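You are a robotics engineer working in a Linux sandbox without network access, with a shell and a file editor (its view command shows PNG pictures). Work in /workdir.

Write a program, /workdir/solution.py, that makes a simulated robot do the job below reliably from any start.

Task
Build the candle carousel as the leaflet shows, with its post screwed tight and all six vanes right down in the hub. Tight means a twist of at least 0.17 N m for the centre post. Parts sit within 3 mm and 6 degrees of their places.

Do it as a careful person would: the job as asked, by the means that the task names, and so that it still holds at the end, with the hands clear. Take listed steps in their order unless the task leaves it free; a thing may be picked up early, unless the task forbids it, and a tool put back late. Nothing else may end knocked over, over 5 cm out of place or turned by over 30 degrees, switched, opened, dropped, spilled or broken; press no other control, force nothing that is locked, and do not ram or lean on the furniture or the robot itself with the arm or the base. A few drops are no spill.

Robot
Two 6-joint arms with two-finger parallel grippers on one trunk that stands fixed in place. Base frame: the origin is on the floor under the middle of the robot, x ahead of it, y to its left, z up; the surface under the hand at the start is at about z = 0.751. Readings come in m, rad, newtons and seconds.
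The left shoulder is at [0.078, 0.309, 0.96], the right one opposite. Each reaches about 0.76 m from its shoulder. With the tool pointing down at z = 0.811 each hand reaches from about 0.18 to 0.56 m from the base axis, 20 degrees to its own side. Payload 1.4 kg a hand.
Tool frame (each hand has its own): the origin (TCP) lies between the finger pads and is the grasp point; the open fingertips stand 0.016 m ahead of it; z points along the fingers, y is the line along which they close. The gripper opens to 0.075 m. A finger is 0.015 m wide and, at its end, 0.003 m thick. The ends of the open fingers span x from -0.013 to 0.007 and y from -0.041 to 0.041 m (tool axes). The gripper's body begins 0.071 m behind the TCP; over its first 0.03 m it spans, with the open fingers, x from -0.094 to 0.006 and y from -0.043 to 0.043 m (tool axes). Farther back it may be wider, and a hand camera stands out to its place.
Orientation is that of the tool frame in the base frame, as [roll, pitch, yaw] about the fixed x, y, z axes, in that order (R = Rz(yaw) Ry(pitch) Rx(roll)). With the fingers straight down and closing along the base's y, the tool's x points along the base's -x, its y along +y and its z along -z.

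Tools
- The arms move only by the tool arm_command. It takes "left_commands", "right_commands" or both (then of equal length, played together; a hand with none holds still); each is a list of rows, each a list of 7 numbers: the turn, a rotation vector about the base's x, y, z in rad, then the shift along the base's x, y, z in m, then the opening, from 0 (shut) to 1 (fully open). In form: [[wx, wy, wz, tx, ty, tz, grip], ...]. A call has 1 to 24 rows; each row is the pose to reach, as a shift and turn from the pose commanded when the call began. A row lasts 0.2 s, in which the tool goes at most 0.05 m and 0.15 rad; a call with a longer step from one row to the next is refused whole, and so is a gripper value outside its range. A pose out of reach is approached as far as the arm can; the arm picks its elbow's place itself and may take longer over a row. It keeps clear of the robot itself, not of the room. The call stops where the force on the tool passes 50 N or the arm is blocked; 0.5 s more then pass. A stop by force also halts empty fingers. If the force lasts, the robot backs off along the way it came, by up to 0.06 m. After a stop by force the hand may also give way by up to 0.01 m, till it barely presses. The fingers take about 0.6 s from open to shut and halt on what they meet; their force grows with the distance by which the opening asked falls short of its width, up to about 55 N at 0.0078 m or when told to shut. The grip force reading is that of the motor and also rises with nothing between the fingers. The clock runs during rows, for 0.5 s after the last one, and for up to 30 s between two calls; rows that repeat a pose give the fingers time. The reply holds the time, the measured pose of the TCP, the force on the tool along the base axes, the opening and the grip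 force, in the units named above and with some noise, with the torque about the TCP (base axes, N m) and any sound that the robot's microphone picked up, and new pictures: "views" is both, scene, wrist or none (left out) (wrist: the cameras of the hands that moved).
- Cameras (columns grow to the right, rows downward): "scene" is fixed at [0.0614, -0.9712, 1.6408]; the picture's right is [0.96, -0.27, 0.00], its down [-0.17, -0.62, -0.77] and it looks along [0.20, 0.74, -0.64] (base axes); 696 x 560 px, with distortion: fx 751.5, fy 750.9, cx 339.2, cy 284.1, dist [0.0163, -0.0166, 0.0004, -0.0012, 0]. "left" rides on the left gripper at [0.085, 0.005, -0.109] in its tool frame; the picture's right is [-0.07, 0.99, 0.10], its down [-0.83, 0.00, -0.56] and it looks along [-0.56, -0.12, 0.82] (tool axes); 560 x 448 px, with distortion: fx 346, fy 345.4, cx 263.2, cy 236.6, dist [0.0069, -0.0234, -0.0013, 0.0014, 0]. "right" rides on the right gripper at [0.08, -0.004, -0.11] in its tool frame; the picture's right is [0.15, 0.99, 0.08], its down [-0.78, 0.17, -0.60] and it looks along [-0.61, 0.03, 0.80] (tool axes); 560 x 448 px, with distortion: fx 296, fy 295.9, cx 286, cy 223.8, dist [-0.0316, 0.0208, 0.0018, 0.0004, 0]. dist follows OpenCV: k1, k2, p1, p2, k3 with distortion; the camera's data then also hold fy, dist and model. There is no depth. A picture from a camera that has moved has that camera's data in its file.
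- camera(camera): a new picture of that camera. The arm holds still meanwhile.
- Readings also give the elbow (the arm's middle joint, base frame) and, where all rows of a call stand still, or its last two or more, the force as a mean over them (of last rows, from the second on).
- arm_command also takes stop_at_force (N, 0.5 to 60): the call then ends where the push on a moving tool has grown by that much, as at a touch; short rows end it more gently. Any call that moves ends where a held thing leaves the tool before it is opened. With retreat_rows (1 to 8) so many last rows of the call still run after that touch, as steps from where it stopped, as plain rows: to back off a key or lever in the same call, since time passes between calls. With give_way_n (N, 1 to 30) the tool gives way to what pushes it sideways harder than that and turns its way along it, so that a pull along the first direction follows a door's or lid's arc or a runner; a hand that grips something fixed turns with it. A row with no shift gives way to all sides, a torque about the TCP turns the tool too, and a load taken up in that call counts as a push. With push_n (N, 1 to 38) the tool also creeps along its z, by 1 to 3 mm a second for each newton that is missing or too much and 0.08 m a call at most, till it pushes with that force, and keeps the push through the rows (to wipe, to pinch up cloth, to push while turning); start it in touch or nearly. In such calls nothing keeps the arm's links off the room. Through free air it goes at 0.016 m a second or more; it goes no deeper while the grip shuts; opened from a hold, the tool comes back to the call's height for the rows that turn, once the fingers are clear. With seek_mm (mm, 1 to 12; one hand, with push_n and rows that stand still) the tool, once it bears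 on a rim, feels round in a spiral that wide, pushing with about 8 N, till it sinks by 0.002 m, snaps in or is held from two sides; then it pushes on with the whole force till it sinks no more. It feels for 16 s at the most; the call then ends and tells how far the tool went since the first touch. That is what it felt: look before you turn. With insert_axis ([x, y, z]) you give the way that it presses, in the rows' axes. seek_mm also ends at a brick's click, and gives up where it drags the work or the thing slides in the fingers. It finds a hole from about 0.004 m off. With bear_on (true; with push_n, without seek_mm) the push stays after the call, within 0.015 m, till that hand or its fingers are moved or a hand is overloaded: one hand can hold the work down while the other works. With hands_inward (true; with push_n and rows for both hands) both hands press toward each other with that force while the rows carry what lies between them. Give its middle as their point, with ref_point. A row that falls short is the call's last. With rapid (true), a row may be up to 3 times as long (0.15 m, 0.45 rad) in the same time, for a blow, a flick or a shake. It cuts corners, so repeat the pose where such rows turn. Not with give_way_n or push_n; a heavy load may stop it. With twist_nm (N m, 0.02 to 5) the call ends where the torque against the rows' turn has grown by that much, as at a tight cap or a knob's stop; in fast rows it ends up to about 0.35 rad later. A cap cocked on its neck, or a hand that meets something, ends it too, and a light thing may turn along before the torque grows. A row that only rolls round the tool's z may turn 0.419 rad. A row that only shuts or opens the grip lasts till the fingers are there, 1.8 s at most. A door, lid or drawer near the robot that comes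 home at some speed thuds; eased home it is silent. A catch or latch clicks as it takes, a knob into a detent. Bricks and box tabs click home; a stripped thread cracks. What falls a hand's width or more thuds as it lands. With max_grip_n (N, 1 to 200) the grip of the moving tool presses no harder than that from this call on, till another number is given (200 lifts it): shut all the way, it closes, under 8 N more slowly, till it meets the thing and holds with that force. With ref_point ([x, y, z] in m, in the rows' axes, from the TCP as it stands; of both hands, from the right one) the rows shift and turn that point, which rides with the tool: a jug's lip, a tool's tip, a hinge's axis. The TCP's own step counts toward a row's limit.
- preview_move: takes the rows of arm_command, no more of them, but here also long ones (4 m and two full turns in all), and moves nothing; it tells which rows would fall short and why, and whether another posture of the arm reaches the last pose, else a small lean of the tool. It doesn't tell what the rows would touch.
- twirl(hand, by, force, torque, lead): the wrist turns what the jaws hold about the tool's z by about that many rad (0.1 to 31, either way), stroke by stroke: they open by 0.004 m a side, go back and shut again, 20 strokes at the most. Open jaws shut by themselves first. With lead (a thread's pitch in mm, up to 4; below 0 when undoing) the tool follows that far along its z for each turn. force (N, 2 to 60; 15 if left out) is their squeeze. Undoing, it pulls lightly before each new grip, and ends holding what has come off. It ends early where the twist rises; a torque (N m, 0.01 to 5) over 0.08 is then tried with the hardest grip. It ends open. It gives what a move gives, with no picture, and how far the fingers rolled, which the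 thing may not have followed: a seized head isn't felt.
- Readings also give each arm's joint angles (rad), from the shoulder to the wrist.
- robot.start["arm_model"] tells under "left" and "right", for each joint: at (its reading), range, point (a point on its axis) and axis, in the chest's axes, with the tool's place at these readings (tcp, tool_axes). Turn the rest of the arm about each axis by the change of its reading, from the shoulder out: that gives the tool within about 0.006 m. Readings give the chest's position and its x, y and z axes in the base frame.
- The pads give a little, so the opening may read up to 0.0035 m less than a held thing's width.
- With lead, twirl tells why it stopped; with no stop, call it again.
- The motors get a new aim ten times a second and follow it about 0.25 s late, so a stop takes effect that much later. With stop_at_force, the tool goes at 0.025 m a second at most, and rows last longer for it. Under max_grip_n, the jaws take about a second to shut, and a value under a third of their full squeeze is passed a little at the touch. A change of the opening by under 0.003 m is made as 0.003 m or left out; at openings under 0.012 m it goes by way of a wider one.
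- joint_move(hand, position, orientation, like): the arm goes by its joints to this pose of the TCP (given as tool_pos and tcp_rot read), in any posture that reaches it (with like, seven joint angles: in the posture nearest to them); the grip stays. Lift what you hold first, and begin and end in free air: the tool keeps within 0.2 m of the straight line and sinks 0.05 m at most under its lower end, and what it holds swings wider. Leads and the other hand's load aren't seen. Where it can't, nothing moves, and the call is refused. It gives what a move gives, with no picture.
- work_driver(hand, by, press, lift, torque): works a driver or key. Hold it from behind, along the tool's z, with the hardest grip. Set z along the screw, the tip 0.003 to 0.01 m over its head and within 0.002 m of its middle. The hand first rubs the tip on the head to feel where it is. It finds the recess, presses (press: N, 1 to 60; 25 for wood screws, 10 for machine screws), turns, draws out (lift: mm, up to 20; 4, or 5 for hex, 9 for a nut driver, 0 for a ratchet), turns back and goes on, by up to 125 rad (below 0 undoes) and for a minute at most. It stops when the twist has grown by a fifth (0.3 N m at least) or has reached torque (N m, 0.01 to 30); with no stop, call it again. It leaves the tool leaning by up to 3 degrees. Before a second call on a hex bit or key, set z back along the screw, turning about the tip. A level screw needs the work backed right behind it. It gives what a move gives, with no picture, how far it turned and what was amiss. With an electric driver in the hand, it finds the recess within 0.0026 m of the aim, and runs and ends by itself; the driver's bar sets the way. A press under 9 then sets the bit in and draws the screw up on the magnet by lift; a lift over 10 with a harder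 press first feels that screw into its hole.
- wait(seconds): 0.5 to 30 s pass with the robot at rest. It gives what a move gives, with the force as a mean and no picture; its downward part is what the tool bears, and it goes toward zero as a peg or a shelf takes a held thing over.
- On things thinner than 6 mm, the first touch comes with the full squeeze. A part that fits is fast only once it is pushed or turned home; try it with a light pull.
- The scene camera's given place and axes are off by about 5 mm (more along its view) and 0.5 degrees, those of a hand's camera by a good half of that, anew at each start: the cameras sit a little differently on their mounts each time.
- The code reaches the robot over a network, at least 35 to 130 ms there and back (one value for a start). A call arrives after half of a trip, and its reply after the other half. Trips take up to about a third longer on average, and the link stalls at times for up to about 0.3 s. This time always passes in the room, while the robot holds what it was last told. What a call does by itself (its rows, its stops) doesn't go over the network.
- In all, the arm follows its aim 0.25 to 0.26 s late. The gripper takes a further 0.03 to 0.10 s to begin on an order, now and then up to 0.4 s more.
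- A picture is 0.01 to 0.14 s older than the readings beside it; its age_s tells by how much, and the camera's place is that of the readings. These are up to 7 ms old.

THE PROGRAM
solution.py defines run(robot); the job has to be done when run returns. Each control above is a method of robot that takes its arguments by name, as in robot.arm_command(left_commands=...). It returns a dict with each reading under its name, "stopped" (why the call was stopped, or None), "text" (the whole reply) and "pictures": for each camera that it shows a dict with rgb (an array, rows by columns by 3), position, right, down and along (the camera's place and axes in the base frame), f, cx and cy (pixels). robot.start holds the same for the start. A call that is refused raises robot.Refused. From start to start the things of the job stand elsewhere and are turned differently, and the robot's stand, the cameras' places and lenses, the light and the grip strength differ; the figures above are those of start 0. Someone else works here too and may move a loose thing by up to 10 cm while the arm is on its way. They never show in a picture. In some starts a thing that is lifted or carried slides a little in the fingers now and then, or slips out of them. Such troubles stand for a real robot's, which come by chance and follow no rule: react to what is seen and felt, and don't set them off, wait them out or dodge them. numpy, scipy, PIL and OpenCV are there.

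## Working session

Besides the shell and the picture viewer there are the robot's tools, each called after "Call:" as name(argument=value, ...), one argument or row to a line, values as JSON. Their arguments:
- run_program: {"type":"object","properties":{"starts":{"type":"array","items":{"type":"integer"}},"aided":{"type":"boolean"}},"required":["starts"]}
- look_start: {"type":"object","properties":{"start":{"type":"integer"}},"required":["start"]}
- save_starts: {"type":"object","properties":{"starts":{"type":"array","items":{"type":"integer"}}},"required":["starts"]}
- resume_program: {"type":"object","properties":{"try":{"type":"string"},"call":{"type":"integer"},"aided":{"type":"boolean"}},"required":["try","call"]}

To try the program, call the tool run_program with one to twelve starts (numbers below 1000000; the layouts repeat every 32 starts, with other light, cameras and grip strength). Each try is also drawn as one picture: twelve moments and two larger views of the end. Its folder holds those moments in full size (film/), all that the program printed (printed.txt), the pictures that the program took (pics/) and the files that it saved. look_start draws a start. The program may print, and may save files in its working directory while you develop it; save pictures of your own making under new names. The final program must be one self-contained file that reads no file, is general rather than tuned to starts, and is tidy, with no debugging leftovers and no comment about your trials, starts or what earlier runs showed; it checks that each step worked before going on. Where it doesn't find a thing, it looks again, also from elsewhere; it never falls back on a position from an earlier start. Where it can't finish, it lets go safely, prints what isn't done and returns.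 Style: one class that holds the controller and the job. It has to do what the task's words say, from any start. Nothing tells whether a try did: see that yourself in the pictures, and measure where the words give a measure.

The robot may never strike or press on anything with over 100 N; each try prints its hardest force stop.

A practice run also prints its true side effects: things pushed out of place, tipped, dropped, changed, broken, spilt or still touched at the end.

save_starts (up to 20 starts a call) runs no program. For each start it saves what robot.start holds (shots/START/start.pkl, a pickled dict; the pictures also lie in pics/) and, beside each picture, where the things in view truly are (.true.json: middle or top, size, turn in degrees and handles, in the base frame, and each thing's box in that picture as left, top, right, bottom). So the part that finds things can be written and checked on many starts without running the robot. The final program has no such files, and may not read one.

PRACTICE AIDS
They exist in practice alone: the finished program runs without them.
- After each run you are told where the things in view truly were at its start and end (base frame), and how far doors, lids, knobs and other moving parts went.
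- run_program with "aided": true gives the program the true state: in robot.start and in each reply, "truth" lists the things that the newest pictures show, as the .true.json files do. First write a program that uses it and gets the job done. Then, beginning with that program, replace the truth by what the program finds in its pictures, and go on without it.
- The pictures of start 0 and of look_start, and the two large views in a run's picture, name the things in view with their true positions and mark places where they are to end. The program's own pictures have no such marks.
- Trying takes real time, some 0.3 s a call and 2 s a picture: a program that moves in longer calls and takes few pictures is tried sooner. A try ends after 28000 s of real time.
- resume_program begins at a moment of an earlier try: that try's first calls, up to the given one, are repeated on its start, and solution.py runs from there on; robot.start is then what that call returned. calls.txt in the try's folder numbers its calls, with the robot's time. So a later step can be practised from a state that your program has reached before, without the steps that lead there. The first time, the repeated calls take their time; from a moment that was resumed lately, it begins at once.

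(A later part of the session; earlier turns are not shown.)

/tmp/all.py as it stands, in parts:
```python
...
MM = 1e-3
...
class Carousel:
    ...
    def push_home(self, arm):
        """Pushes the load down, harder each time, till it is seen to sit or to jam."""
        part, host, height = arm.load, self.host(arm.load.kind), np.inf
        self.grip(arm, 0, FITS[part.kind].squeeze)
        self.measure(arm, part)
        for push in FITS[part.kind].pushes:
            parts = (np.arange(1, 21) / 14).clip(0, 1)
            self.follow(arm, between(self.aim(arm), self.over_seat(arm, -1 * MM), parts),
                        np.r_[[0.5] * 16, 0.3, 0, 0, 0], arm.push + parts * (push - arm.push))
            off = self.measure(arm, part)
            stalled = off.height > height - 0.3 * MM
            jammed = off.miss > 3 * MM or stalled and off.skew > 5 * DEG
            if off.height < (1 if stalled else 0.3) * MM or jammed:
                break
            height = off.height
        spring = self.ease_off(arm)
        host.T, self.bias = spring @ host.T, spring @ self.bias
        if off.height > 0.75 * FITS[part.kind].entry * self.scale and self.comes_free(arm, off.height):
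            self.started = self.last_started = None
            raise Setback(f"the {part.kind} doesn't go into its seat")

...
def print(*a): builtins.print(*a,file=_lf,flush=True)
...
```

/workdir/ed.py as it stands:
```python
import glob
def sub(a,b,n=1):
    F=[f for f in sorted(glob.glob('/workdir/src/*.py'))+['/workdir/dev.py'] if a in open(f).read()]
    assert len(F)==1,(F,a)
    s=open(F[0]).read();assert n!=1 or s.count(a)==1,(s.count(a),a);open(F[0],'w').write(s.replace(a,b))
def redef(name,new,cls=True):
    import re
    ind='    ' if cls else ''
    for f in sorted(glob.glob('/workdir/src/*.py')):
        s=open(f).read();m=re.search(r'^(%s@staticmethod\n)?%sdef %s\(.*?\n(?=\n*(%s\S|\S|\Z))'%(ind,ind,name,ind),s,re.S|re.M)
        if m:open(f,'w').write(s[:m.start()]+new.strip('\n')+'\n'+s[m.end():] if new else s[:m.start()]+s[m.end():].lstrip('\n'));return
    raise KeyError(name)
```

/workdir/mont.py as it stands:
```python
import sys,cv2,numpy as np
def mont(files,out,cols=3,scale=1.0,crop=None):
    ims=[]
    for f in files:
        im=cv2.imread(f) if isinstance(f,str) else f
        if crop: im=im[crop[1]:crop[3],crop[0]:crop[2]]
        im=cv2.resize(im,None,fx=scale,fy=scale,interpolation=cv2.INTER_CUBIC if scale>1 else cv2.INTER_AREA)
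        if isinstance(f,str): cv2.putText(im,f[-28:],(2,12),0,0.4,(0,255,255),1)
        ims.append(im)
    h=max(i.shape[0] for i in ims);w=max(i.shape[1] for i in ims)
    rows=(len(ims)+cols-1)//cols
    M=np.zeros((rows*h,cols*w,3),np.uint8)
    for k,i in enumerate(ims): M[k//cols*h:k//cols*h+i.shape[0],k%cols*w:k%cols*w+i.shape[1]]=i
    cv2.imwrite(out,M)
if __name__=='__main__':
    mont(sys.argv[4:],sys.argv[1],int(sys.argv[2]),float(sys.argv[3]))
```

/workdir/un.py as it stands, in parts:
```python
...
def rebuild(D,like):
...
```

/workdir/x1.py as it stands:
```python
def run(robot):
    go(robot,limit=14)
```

```bash
cd /workdir && cat src/n_survey.py
```

```text
    # ------------------------------------------------------------ getting to know the table

    def tour(self, arm, stray=0.0):
        """Pictures of this arm's half of the table from high above it; with stray, from new places."""
        views, outward = [], np.sign(arm.shoulder[1])
        for stop in TOUR:
            offsets = self.chance.uniform(-1, 1, (800, 5)) * np.linspace(0, 5, 800)[:, None]
            swing, reach, lean, turn, height = (np.r_[stop, 0.25] + offsets * [10, 0.04, 10, 30, 0.04]).T
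            poses = (pose(outward * swing[:, None] * DEG * Z, np.r_[arm.shoulder[:2], self.table])
                     @ shift(np.c_[reach, 0 * reach, height]) @ hand_turn(0, lean * DEG)
                     @ pose(outward * turn[:, None] * DEG * Z))
            costs, within = abs(norm(offsets, axis=1) - stray), self.joints(arm, poses)[1] > 0
            self.travel(arm, self.choose(arm, poses[within], costs[within], 0.025, opening=OPEN), OPEN)
            views.append(self.look(arm))
        return views

    def circle(self, arm, target, count, ranges):
        """Pictures of the target from postures as different as can be."""
        poses = self.viewpoints(arm, target, ranges, gaze=18)
        poses, views = poses[self.clearance(arm, poses, OPEN) > 0.025], []
        if len(poses) >= count:
            q = self.joints(arm, poses)[0] * [3, 1.5, 1, 1.5, 2, 0.7]
            chosen = [int(np.argmin(norm(q - q.mean(0), axis=1)))]
            while len(chosen) < count:
                chosen.append(int(np.argmax(norm(q[:, None] - q[chosen], axis=2).min(1))))
            for k in sorted(chosen, key=lambda k: q[k, 5]):
                self.travel(arm, poses[k], OPEN)
                views.append(self.look(arm))
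        self.park(arm)
        return views

    def sight_base(self, view, guess):
        """The base's pose in the camera's frame, however wrong the camera's own pose may be."""
        base = self.make_thing("base", guess)
        base.doubt = doubt(6, 6, 30)
        slide_onto(view, base, "blue", 120)
        self.refine([view], base, ROUGH[:1] + ROUGH)
        return Record(view=view, seen=inv(view.T) @ base.T, spread=base.spread, match=base.match)

    def calibrate(self, views):
        """Finds the joints' errors, the parts' size and the base's pose that explain all these views of the base."""
        sights = [self.sight_base(view, self.base.T) for view in views]
        sights = [sight for sight in sights if sight.match > 0.45]
        if min(sum(sight.view.arm is arm for sight in sights) for arm in self.arms) < 4:
            raise Setback("the base can't be seen well enough")
        kept, start = [dict(vars(arm)) for arm in self.arms], sights[0].view.T @ sights[0].seen
        spreads = np.r_[np.array([1, 1, 1.5, 2.5, 2, 3]) * DEG, 0.015, [0.25 * DEG] * 3, [0.7 * MM] * 3]

        def misses(x):
            for arm, values in zip(self.arms, x[5:].reshape(2, -1) * spreads):
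                arm.offsets, arm.sag = values[:6], 0.015 + values[6]
                arm.mount = pose(values[7:10], values[10:]) @ arm.seen_mount
            self.base.T = pose((heading(start[:3, 0]) + x[0]) * Z, start[:3, 3] + x[1:4])
            result = [x[5:]]
            for sight in sights:
                self.place_view(sight.view)
                miss = twist(inv(sight.view.T @ shift(x[4] * sight.seen[:3, 3]) @ sight.seen) @ self.base.T)
                miss[2] = wrap(miss[2], np.pi / 2)
                miss = np.linalg.solve(np.linalg.cholesky(2 * sight.spread + np.diag(doubt(.2, .2, .7) ** 2)), miss)
                result.append(miss / (1 + miss @ miss / 20) ** 0.35)
            return np.concatenate(result)

        x = least_squares(misses, np.zeros(5 + 2 * len(spreads)), x_scale="jac").x
        self.log = np.sqrt(np.mean(misses(x) ** 2)), len(sights), len(views)  # dev
        if np.sqrt(np.mean(misses(x) ** 2)) > 1.5:
            for arm, values in zip(self.arms, kept):
                vars(arm).update(values)
            raise Setback("the views of the base don't agree")
        self.set_scale(self.scale * (1 + x[4]))
        self.base.shape, self.base.blocks, self.table = self.shapes["base"], self.blocks["base"], self.base.T[2, 3]
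        for view in views:
            self.place_view(view)

    def around(self, *things):
        """The other things that may hide these."""
        return [other for other in self.things if other not in things and gap(other, things[0]) < 0.25
                and not other.kind == things[0].kind == "base"]

    def refine(self, views, thing, passes=CLOSE):
        """Fits the thing to the views, and tells whether it is there. Base and hub may have turned any amount."""
        others, starts, tries = self.around(thing), [thing.T], []
        if thing.kind in PERIODS:
            plain = Record(T=thing.T, doubt=thing.doubt, shape=Record(pieces=thing.shape.pieces[:1], marks=[]))
            fit(views, [plain], others, passes[:-4] + FINE[:1])
            period, plain.shape = PERIODS[thing.kind], thing.shape
            span = 2 * np.pi if self.fitted["vane" if thing.kind == "hub" else "candle"] else period
            spin_onto(views[:1], plain, span)
            starts += list(plain.T @ pose(np.arange(0, span - 0.01, period)[:, None] * Z))
        for thing.T in starts:
            thing.fill = np.mean([filled(view, thing, others) for view in fit(views, [thing], others, passes)])
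            tries.append(dict(vars(thing)))
        turns = [angle(t["T"][:3, 0], starts[0][:3, 0]) for t in tries]
        scores = [t["support"] * (t["match"] - 0.25 * (turn > 0.3)) - 10 * turn for t, turn in zip(tries, turns)]
        vars(thing).update(tries[np.argmax(scores)])
        return thing.match > 0.88 or thing.match > 0.55 and thing.fill > 0.6 and thing.match + thing.fill > 1.38

    @staticmethod
    def best_views(thing, views, weights):
        dots = apply(thing.T, np.vstack([piece.corners for piece in thing.shape.pieces]))
        shown = [(sample(weight, project(view, dots[None])) > 0).mean() ** 2 / norm(view.T[:3, 3] - dots[0])
                 for view, weight in zip(views, weights)]
        return [views[k] for k in np.argsort(shown)[:-4:-1] if shown[k] >= 0.3 * max(shown)]

    def buried(self, thing):
        """Whether much of the thing would lie deep inside a board, so that it can only be a piece of that board."""
        blocks = [b for board in self.things if board.kind in BOARDS for b in placed(board.blocks, board.T)]
        return np.mean(distance(blocks, apply(thing.T, block_dots(thing.blocks, 0.004))) < -3.5 * MM) > 0.35

    def verify(self, kind, guesses, views, weights, spreads):
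        """Fits each guessed pose to the views that show it best, and adds the thing if one of them holds."""
        views, held = self.best_views(self.make_thing(kind, guesses[0]), views, weights), []
        for T in guesses:
            thing = self.make_thing(kind, T)
            thing.doubt = spreads
            thing.log = (0, [], views, T)  # dev
            if self.refine(views, thing) and not self.buried(thing) or kind in FIXTURES:
                least = 0.012 if thing.match > 0.75 else 0.035
                held += [thing] * all(gap(thing, other) > least for other in self.things if other.kind == kind)
        held = sorted(held, key=lambda thing: thing.support)[-1:]
        self.things += held
        return held

    def find(self, kind, count, views, hidden=()):
        """Adds up to count things of this kind that the views show: first those in racks, then those elsewhere."""
        found, weights = [], [usable(view) for view in views]
        for board in self.things:
            for place in RACKS.get((board.kind, kind), ()):
                found += self.verify(kind, [board.T @ shift(place * self.scale)], views, weights, doubt(1.5, 3, 5, 2))
        if len(found) >= count:
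            return
        weights = [usable(view, [*hidden, *found]) for view in views]
        lies, spreads = lie_poses(kind), doubt(8, 8, 6, 4) if kind in LIES else doubt(0.1, 3, 10, 1)
        headings = heading(-self.bench[:3, 1]) + np.array([-1, 1]) * (20 if kind == "leaflet" else 180) * DEG
        poses = likely_poses(views, weights, self.shapes[kind], lies, headings, self.area, self.table,
                             0.018 * (kind in LIES))
        racked = len(found)
        for _ in range(2 * (count - racked) + 3):
            if racked + sum(thing.match > 0.85 for thing in found[racked:]) == count or len(poses) == 0:
                break
            centres = (poses @ shift(self.shapes[kind].pieces[0].centre))[:, :3, 3]
            near = norm(centres - centres[0], axis=1) < 0.03
            guesses, rest = [], poses[near]
            while len(rest) and len(guesses) < len(lies):
                guesses.append(rest[0])
                rest = rest[(angle(rest[:, 2, :3], rest[0, 2, :3]) > 0.2)
                            | (angle(rest[:, :3, 0], rest[0, :3, 0]) > 0.6) & (kind == "vane")]
            for thing in self.verify(kind, guesses, views, weights, spreads):
                found.append(thing)
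                near |= distance(placed(thing.blocks, thing.T), centres) < 0.02
            poses = poses[~near]
        for thing in sorted(found[racked:], key=lambda thing: -thing.support)[count - racked:]:
            self.things.remove(thing)

    def find_parts(self, kind, count, views):
        """Finds loose parts, leaving out of the pictures what might be taken for them."""
        plain = {"vane": ["slate"], "post": ["slate", "pale"]}.get(kind, ["slate", "pale", "brown"])
        hidden = [Record(T=thing.T, shape=Record(pieces=[p for p in thing.shape.pieces if p.stuff not in plain]))
                  for thing in self.things]
        rails = [Record(T=board.T, shape=Record(pieces=board.shape.pieces[1:])) for board in self.loose("vane board")]
        self.find(kind, count, views, hidden + rails)

    def find_table(self, views):
        """Finds the table's front edge, the leaflet and the two boards."""
        green = evidence(views, [usable(view) for view in views], "green", [self.table])[..., 0] > 0.4
        centre = (self.base.T if self.bench is None else self.bench)[1, 3]
        columns = np.flatnonzero(abs(PLACES[0, :, 1] - centre) < 0.3)
        edge = PLACES[ndimage.binary_opening(green, np.ones((5, 5))).argmax(0)[columns], columns]
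        slope, start = theilslopes(edge[:, 0], edge[:, 1], method="joint")[:2]
        if self.bench is None:
            self.bench = pose(-np.arctan(slope) * Z, [start + slope * centre, centre, self.table])
        deep, wide, _ = np.moveaxis(apply(inv(self.bench), PLACES), 2, 0)
        self.area = (deep > 0.008) & (deep < 0.65) & (abs(wide) < 0.6)
        for kind in FIXTURES:
            self.find(kind, 1, views, self.things)

    def guess_base(self, views):
        """The base's pose, shifted to that wide patch of blue in the views which looks most like it."""
        weights, tries = [usable(view) for view in views], []
        blue = evidence(views, weights, "blue", [self.table + BASE_TOP * self.scale])[..., 0]
        score = ndimage.gaussian_filter(blue.clip(0, 1) * (self.area & (PLACES[..., 0] < 0.76)), 0.045 / CELL)
        peaks = (score == ndimage.maximum_filter(score, 25)) & (score > 0.3 * score.max())
        for place, blueness in zip(PLACES[peaks], score[peaks]):
            base = self.make_thing("base", shift(place + self.table * Z - self.base.T[:3, 3]) @ self.base.T)
            sights = [self.sight_base(view, base.T) for view in self.best_views(base, views, weights)]
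            tries.append((min(max(sight.match for sight in sights), 0.62) + 0.2 * blueness, base.T))
        return max(tries, key=lambda t: t[0], default=(0, self.base.T))[1]

    def stand(self):
        """The carousel as far as it is built."""
        return [thing for thing in (self.base, self.hub, self.started) if thing]

    def find_host(self, host, starts, spreads, views):
        """Fits base or hub to the views from the best of these poses; what stands on it goes along."""
        weights, before, tries = [usable(view) for view in views], host.T, []
        host.doubt = spreads
        for host.T in starts:
            self.refine(self.best_views(host, views, weights), host, ROUGH[:1] + ROUGH)
            tries.append((host.match, host.T))
        host.match, found = max(tries, key=lambda t: t[0])
        host.T = before
        if host.match < 0.4:
            raise Setback(f"the {host.kind} isn't in sight")
        for thing in self.stand()[self.stand().index(host):]:
            thing.T = found @ inv(before) @ thing.T

    def find_stand(self, views):
        """Finds the base anew, and then the hub on it."""
        self.find_host(self.base, [self.base.T, self.guess_base(views)], doubt(0.5, 10, 15, 3), views)
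        if self.hub:
            self.find_host(self.hub, [self.hub.T], doubt(3, 10, 4, 2), views)

    def fence_in(self, wider=0.0):
        """Bars the low air all round the work, where other things may stand unseen, and the shelf beside the table."""
        rims = [apply(inv(self.bench) @ thing.T, block_dots(thing.blocks, 0.1))[:, None] + ring(0.04 + wider, 0)
                if thing.kind in BOARDS else apply(inv(self.bench), middle(thing)) + ring(0.115 + wider, 0)
                for thing in self.things if thing.kind != "leaflet"]
        deep, wide, _ = np.vstack([rim.reshape(-1, 3) for rim in rims]).T
        left, right = wide.max(), wide.min()
        shelf = min(0.55, *[(inv(self.bench) @ board.T)[1, 3] + 0.275 for board in self.loose("vane board")])
        self.shelf = apply(self.bench, shelf * Y)[1]
        self.fences = placed([block((0, left, 0), (1, 1, 0.135)), block((0, -1, 0), (1, right, 0.135)),
                              block((deep[wide > -0.1].max(), 0, 0), (1, 1, 0.135)),
                              block((deep[wide < 0.1].max(), -1, 0), (1, 0, 0.135)),
                              block((-1, shelf, 0), (1, 2, 1))], self.bench)

    def in_seat(self, part, views):
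        """Whether the views show the part standing in its seat, however deep."""
        seat, entry = self.host(part.kind).T @ part.seat, FITS[part.kind].entry * self.scale
        part.T, part.doubt, tries = seat, doubt(3, 3, 1, 3), []
        views = self.best_views(part, views, [usable(view) for view in views])
        for share in (0.1, 0.45, 0.8):
            part.T = seat @ shift(share * entry * Z)
            if self.refine(views, part):
                tries.append((part.support, part.T))
        part.T = max(tries, key=lambda t: t[0], default=(0, seat))[1]
        return bool(tries)

    def make_map(self, views):
        """Finds everything anew in these views. A started part counts as fallen out only if it shows up elsewhere."""
        fixtures, part = [thing for thing in self.things if thing.kind in FIXTURES], self.last_started
        self.find_stand(views)
        self.started = part if part and self.in_seat(part, views) else None
        self.things = self.stand()
        self.find_table(views)
        self.things += [thing for thing in fixtures if all(thing.kind != found.kind for found in self.things)]
        for kind in ("post", "hub", "candle", "vane"):
            if self.lacking(kind):
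                self.find_parts(kind, self.lacking(kind), views)
        if part is not self.started and sum(thing.match > 0.75 for thing in self.loose(part.kind)) <= part.fellows:
            self.started = part
            self.things.append(part)
        if sum(thing.kind in FIXTURES for thing in self.things) < len(FIXTURES):
            raise Setback("the leaflet or a board isn't in sight")
        self.fence_in()

    def loose(self, kind):
        return [thing for thing in self.things if thing.kind == kind and thing not in self.stand()]

    def survey(self, stray):
        """Looks over the table, and closely at where a grasp last failed; while parts are missing, from elsewhere too.

        With a part in hand, it looks only for the stand.
        """
        free, views = [arm for arm in self.arms if not arm.load], []
        for further in (0, 0.6, 1.2):
            for arm in free:
                views += self.tour(arm, stray + further)
                for T in self.letdowns[-1:]:
                    if len(free) == 2 and abs(T[1, 3] - arm.shoulder[1]) < 0.45:
                        views += self.circle(arm, T[:3, 3], 3, [0.2, 0.25])
                self.park(arm)
            if len(free) < 2:
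                return self.find_stand(views)
            self.make_map(views)
            if all(len(self.loose(kind)) >= self.lacking(kind) for kind in FITS):
                return

    def get_bearings(self):
        """A first look at the table, and a first calibration, from high above everything."""
        views, sights = [], []
        self.park(self.left)
        for arm in (self.right, self.left):
            tour = self.tour(arm)
            self.find_fingers(arm, tour)
            views += tour
            self.base.T = self.guess_base(tour)
            sights += self.circle(arm, self.base.T[:3, 3], 5, [0.32, 0.36, 0.41, 0.46])
        self.calibrate(sights)
        for view in views:
            self.place_view(view)
        self.make_map(views + sights)

    def tune_arms(self):
        """Calibrates the arms in the postures in which they will work."""
        self.calibrate([view for arm in self.arms
                        for view in self.circle(arm, self.base.T[:3, 3], 7, [0.2, 0.24, 0.28, 0.33])])
        self.survey(0.8)
```

```bash
cd /workdir && grep -n -B2 -A14 "^FITS" src/*.py
```

```text
src/m_class.py-17-# The leaflet's steps. Seats are in the host's frame; a part's foot enters so far above its seat. The tool's
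src/m_class.py-18-# lean against the part's axis is given as least, best and most; squeeze and pushes are in newtons.
src/m_class.py:19:FITS = {"post": Record(seats=shift([WASHER_TOP * Z]), foot=0, entry=STUD_TOP - WASHER_TOP, leans=(15, 27, 70),
src/m_class.py-20-                       play=1.5, squeeze=40, pushes=(4, 9, 30)),
src/m_class.py-21-        "candle": Record(seats=shift(CUPS + CUP_FLOOR * Z), foot=0, entry=CUP_TOP - CUP_FLOOR, leans=(37, 48, 70),
src/m_class.py-22-                         play=2.2, squeeze=22, pushes=(3, 8, 15, 22, 30)),
src/m_class.py-23-        "hub": Record(seats=shift([148.2 * Z]), foot=0, entry=17.8, leans=(10, 27, 70),
src/m_class.py-24-                      play=1.8, squeeze=30, pushes=(2, 5, 10)),
src/m_class.py-25-        "vane": Record(seats=SLOTS @ shift([SLOT_R, 0, HUB_TOP - SLOT_DEPTH + TAB_DEPTH]),
src/m_class.py-26-                       foot=-TAB_DEPTH, entry=SLOT_DEPTH, leans=(-8, 22, 38),
src/m_class.py-27-                       play=1.2, squeeze=200, pushes=(8, 15, 22, 28, 33, 38))}
src/m_class.py-28-
src/m_class.py-29-
src/m_class.py-30-class Setback(Exception):
src/m_class.py-31-    """A step didn't work out."""
src/m_class.py-32-
src/m_class.py-33-
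```

```bash
cd /workdir && export OMP_NUM_THREADS=1 && python3 - <<'E'
from ed import *
sub('''            if off.height < (1 if stalled else 0.3) * MM or jammed:
                break''','''            firm = push > 10 or part.kind != "vane"  # a tab pushed lightly may stay cocked in its slot
            if firm and off.height < (1 if stalled else 0.3) * MM or jammed:
                break''')
E
./mk.sh x1.py; cat mk.sh; cat core.py | head -40; ls runs | tail -30; nproc
```

```text
#!/bin/sh
cd /workdir; cat src/[a-y]_*.py dev.py $1 > solution.py; python3 -m py_compile solution.py
import glob,os
_src=''.join(open(_f).read() for _f in sorted(glob.glob('/workdir/src/[a-y]_*.py')))+open('/workdir/dev.py').read().replace("_lf=open('out.txt','w')","_lf=sys.stdout")
open('/tmp/all.py','w').write(_src);exec(compile(_src,'/tmp/all.py','exec'))
from mont import mont
def rundir(run): return glob.glob('/workdir/runs/%s'%(run if '_' in run else run+'*'))[0]
def loadf(f):
    v=Record(**_U(open(f,'rb')).load());v.n=int(f.split('/')[-1][:-4])
    if v.valid.ndim==1:v.valid=np.unpackbits(v.valid).reshape(v.rgb.shape[:2])
    v.valid=v.valid.astype(np.float32);v.maps=colour_maps(v.rgb,v.white)
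    v.hands=[Record(shape=gripper_shape(v.opening),T=v.tool),Record(shape=gripper_shape(v.other[0]),T=v.other[1])];return v
def load(run,n): return loadf(rundir(run)+'/views/%04d.pkl'%n)
def state(run,n,views=None):
    """controller + views (range of call numbers) re-placed with the calibration"""
    D=rundir(run);s=Carousel.__new__(Carousel);vars(s).update(_U(open(D+'/state_%s.pkl'%n,'rb')).load());s.set_scale(s.scale);[vars(a).setdefault("balks",0) for a in s.arms];V=[];TR={};s.reply=getattr(s,"last_reply",None);[vars(s).setdefault(*x) for x in dict(leeway=0.,shelf=.6,last_started=None,bias=np.eye(4)).items()]
    for f in sorted(glob.glob(D+'/views/*.pkl')):
        if views and views[0]<=int(f.split('/')[-1][:-4])<=views[1]:
            v=loadf(f);v.arm=getattr(s,v.side);v.white=v.arm.white;v.maps=colour_maps(v.rgb,v.white);s.place_view(v);V.append(v)
            for t in v.truth or []:
                if 'centre' in t:TR[(t['name'],tuple(t['centre']))]=t
    return s,V,list(TR.values())
def bgr(v): return v.rgb[...,::-1].astype(np.uint8).copy()
def named(TR,n): return [t for t in TR if t['name'].endswith(n)]
def grey(m,size=None):
    im=cv2.cvtColor((m*255).clip(0,255).astype(np.uint8),cv2.COLOR_GRAY2BGR);return cv2.resize(im,(size,int(size*.8)),interpolation=cv2.INTER_AREA) if size else im
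def raw(f): return Record(**_U(open(f,'rb')).load())
045_start4107
045_start4146
045_start4181
045_start4214
045_start4248
045_start4282
045_start4316
046_start5025
046_start5059
046_start5093
046_start5127
046_start5161
046_start5196
046_start5231
046_start5265
046_start5300
046_start5337
046_start5371
046_start5406
047_start6402
047_start6436
047_start6470
047_start6504
047_start6538
047_start6573
047_start6608
047_start6643
047_start6679
047_start6715
049_start6402
1
```

```bash
cd /workdir && export OMP_NUM_THREADS=1 && cat > t1.py <<'E'
from un import *
import time,collections
for S in sys.argv[1:]:
    t=time.time()
    s,mk,V=rebuild('runs/047_start'+S,'046_start5025')
    print(S,round(time.time()-t),' '.join('%s(%.2f,%.2f,%.3f|%.2f)'%(x.kind[:4],*x.T[:3,3],x.match) for x in s.things if x.kind in('post','hub','vane','candle')),dict(collections.Counter(x.kind for x in s.things)),flush=True)
E
timeout 560 python3 t1.py 6402 6436 6470 6504 6538 6573 6608 6643 6679 6715
```

```text
Traceback (most recent call last):
  File "/workdir/t1.py", line 6, in <module>
    print(S,round(time.time()-t),' '.join('%s(%.2f,%.2f,%.3f|%.2f)'%(x.kind[:4],*x.T[:3,3],x.match) for x in s.things if x.kind in('post','hub','vane','candle')),dict(collections.Counter(x.kind for x in s.things)),flush=True)
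    ~~~~~^^^^^^^^^^^^^^^^^^^^^^^^^^^^^^^^^^^^^^^^^^^^^^^^^^^^^^^^^^^^^^^^^^^^^^^^^^^^^^^^^^^^^^^^^^^^^^^^^^^^^^^^^^^^^^^^^^^^^^^^^^^^^^^^^^^^^^^^^^^^^^^^^^^^^^^^^^^^^^^^^^^^^^^^^^^^^^^^^^^^^^^^^^^^^^^^^^^^^^^^^^^^^^^^^^^^^^^^
TypeError: print() got an unexpected keyword argument 'flush'
```

```bash
cd /workdir && export OMP_NUM_THREADS=1 && sed -i 's/,flush=True//' t1.py && timeout 570 python3 -u t1.py 6402 6436 6470 6504 6538 6573 6608 6643 6679 6715
```

```text
6402 20 post(0.51,-0.19,0.749|0.91) hub(0.52,-0.14,0.749|0.98) cand(0.39,-0.08,0.753|0.81) cand(0.39,-0.13,0.753|0.88) cand(0.39,-0.17,0.753|0.85) cand(0.39,-0.22,0.753|0.89) vane(0.39,0.55,0.780|0.97) vane(0.47,0.53,0.780|0.95) vane(0.54,0.51,0.780|0.96) vane(0.36,0.44,0.779|0.99) vane(0.51,0.39,0.779|0.98) vane(0.40,0.32,0.755|0.98) {'base': 1, 'leaflet': 1, 'post board': 1, 'vane board': 1, 'post': 1, 'hub': 1, 'candle': 4, 'vane': 6}
6436 21 post(0.57,-0.19,0.744|0.95) hub(0.51,-0.06,0.743|0.99) cand(0.40,-0.07,0.749|0.87) cand(0.40,-0.12,0.750|0.91) cand(0.40,-0.17,0.750|0.81) cand(0.40,-0.23,0.749|0.92) vane(0.43,0.55,0.781|0.98) vane(0.51,0.56,0.780|0.96) vane(0.33,0.29,0.754|0.94) vane(0.47,0.38,0.773|0.99) vane(0.59,0.42,0.773|0.99) vane(0.28,0.50,0.765|1.00) {'base': 1, 'leaflet': 1, 'post board': 1, 'vane board': 1, 'post': 1, 'hub': 1, 'candle': 4, 'vane': 6}
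6470 19 post(0.53,-0.34,0.755|0.94) hub(0.51,-0.21,0.757|0.98) cand(0.39,-0.21,0.761|0.84) cand(0.39,-0.26,0.761|0.89) cand(0.39,-0.32,0.761|0.93) cand(0.39,-0.37,0.761|0.91) vane(0.33,0.38,0.784|0.94) vane(0.42,0.40,0.784|1.00) vane(0.51,0.42,0.785|0.97) vane(0.37,0.25,0.786|0.91) vane(0.45,0.27,0.784|0.96) vane(0.54,0.29,0.785|0.96) {'base': 1, 'leaflet': 1, 'post board': 1, 'vane board': 1, 'post': 1, 'hub': 1, 'candle': 4, 'vane': 6}
6504 20 post(0.65,-0.21,0.751|0.96) hub(0.61,-0.11,0.749|0.99) cand(0.48,-0.10,0.755|0.91) cand(0.49,-0.15,0.755|0.89) cand(0.50,-0.20,0.755|0.90) cand(0.51,-0.25,0.755|0.90) vane(0.45,0.53,0.782|0.92) vane(0.54,0.52,0.783|1.00) vane(0.53,0.39,0.782|0.96) vane(0.62,0.39,0.782|0.99) vane(0.39,0.37,0.766|0.95) vane(0.75,0.52,0.742|0.93) {'base': 1, 'leaflet': 1, 'post board': 1, 'vane board': 1, 'post': 1, 'hub': 1, 'candle': 4, 'vane': 6}
6538 22 post(0.49,-0.38,0.756|0.96) hub(0.46,-0.24,0.758|0.99) cand(0.33,-0.23,0.763|0.80) cand(0.33,-0.28,0.761|0.84) cand(0.33,-0.34,0.762|0.82) cand(0.33,-0.39,0.761|0.80) vane(0.41,0.35,0.788|0.96) vane(0.50,0.34,0.788|0.97) vane(0.59,0.34,0.788|0.98) vane(0.41,0.21,0.789|0.96) vane(0.59,0.21,0.789|0.97) vane(0.49,0.17,0.781|0.99) {'base': 1, 'leaflet': 1, 'post board': 1, 'vane board': 1, 'post': 1, 'hub': 1, 'candle': 4, 'vane': 6}
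6573 22 post(0.52,-0.26,0.767|0.97) hub(0.52,-0.14,0.767|0.99) cand(0.39,-0.12,0.771|0.89) cand(0.39,-0.17,0.771|0.87) cand(0.38,-0.21,0.772|0.94) cand(0.38,-0.27,0.771|0.63) vane(0.38,0.50,0.797|0.94) vane(0.46,0.49,0.796|0.94) vane(0.53,0.36,0.796|0.94) vane(0.42,0.22,0.777|0.99) vane(0.27,0.31,0.782|0.97) vane(0.57,0.48,0.764|0.86) {'base': 1, 'leaflet': 1, 'post board': 1, 'vane board': 1, 'post': 1, 'hub': 1, 'candle': 4, 'vane': 6}
6608 23 post(0.54,-0.18,0.765|0.96) hub(0.54,-0.03,0.765|0.99) cand(0.38,-0.10,0.770|0.87) cand(0.39,-0.15,0.771|0.84) cand(0.41,-0.20,0.770|0.68) cand(0.42,-0.25,0.771|0.90) vane(0.41,0.53,0.798|0.95) vane(0.50,0.54,0.797|0.99) vane(0.34,0.38,0.797|0.98) vane(0.43,0.39,0.799|0.98) vane(0.52,0.41,0.797|0.98) vane(0.29,0.44,0.784|0.67) {'base': 1, 'leaflet': 1, 'post board': 1, 'vane board': 1, 'post': 1, 'hub': 1, 'candle': 4, 'vane': 6}
6643 19 post(0.64,-0.43,0.756|0.97) hub(0.57,-0.29,0.755|0.98) cand(0.49,-0.31,0.761|0.90) cand(0.49,-0.37,0.761|0.89) cand(0.49,-0.42,0.760|0.90) cand(0.50,-0.47,0.761|0.89) vane(0.52,0.32,0.786|0.99) vane(0.60,0.32,0.785|0.96) vane(0.69,0.31,0.786|0.99) vane(0.51,0.19,0.787|0.98) vane(0.68,0.18,0.786|0.99) vane(0.57,0.07,0.767|0.94) {'base': 1, 'leaflet': 1, 'post board': 1, 'vane board': 1, 'post': 1, 'hub': 1, 'candle': 4, 'vane': 6}
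6679 21 post(0.59,-0.42,0.765|0.97) hub(0.55,-0.35,0.764|0.95) cand(0.42,-0.33,0.770|0.86) cand(0.43,-0.39,0.770|0.89) cand(0.43,-0.44,0.770|0.79) cand(0.44,-0.49,0.770|0.90) vane(0.59,0.29,0.793|0.98) vane(0.49,0.16,0.796|0.95) vane(0.66,0.15,0.796|1.00) vane(0.51,0.22,0.784|0.98) vane(0.57,0.10,0.786|0.98) vane(0.71,0.20,0.783|0.92) {'base': 1, 'leaflet': 1, 'post board': 1, 'vane board': 1, 'post': 1, 'hub': 1, 'candle': 4, 'vane': 6}
6715 21 post(0.57,-0.22,0.760|0.96) hub(0.52,-0.15,0.761|1.00) cand(0.38,-0.15,0.766|0.89) cand(0.39,-0.20,0.769|0.77) cand(0.40,-0.25,0.767|0.82) cand(0.41,-0.30,0.768|0.93) vane(0.48,0.51,0.797|0.97) vane(0.56,0.51,0.795|0.98) vane(0.40,0.37,0.794|0.98) vane(0.49,0.38,0.797|0.96) vane(0.57,0.38,0.794|0.98) vane(0.37,0.43,0.782|0.96) {'base': 1, 'leaflet': 1, 'post board': 1, 'vane board': 1, 'post': 1, 'hub': 1, 'candle': 4, 'vane': 6}
```

```bash
cd /workdir && export OMP_NUM_THREADS=1 && python3 fin.py && cp solution.py sol_050.py && rm -rf src_050 && cp -r src src_050 && wc -l solution.py && awk 'length>120' solution.py | wc -l && grep -n "dev\b\|\.log\|open(\|pickle" solution.py; python3 -m pyflakes solution.py 2>/dev/null | head; diff sol_047.py solution.py; rm -rf runs/047_*/pics runs/049_*/pics; find /workdir -type f | wc -l; python3 -c "print([s%32 for s in (7009, 7043, 7077, 7111, 7147, 7183, 7218, 7254, 7290, 7326)])"
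```

```text
unused evidence {'layer'}
2090 lines 113712 chars
2089 solution.py
0
253:    logs = np.log(cv2.GaussianBlur(rgb.astype(np.float32), (0, 0), 0.8) / white + 6)
925c925,926
<             if norm((apply(self.tool(arm), point) - apply(goal, point)) * [1, 1, 0.4]) < within:
---
>             miss = apply(self.tool(arm), point) - apply(goal, point)
>             if norm(miss * [1, 1, 0.4]) < within:
926a928,930
>             pressed = norm(miss) > 4 * MM and norm(self.reply[arm.side + "_ft_force"]) > 14
>             if pressed:
>                 break
928c932
<         if abs(arm.droop).max() > 0.018:  # that is no droop: the hand bears on something
---
>         if pressed or abs(arm.droop).max() > 0.018:  # that is no droop: the hand bears on something
1235a1240,1244
>     def buried(self, thing):
>         """Whether much of the thing would lie deep inside a board, so that it can only be a piece of that board."""
>         blocks = [b for board in self.things if board.kind in BOARDS for b in placed(board.blocks, board.T)]
>         return np.mean(distance(blocks, apply(thing.T, block_dots(thing.blocks, 0.004))) < -3.5 * MM) > 0.35
> 
1242c1251
<             if self.refine(views, thing) or kind in FIXTURES:
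---
>             if self.refine(views, thing) and not self.buried(thing) or kind in FIXTURES:
1285c1294,1295
<         self.find(kind, count, views, hidden)
---
>         rails = [Record(T=board.T, shape=Record(pieces=board.shape.pieces[1:])) for board in self.loose("vane board")]
>         self.find(kind, count, views, hidden + rails)
1893c1903,1904
<             if off.height < (1 if stalled else 0.3) * MM or jammed:
---
>             firm = push > 10 or part.kind != "vane"  # a tab pushed lightly may stay cocked in its slot
>             if firm and off.height < (1 if stalled else 0.3) * MM or jammed:
1754
[1, 3, 5, 7, 11, 15, 18, 22, 26, 30]
```

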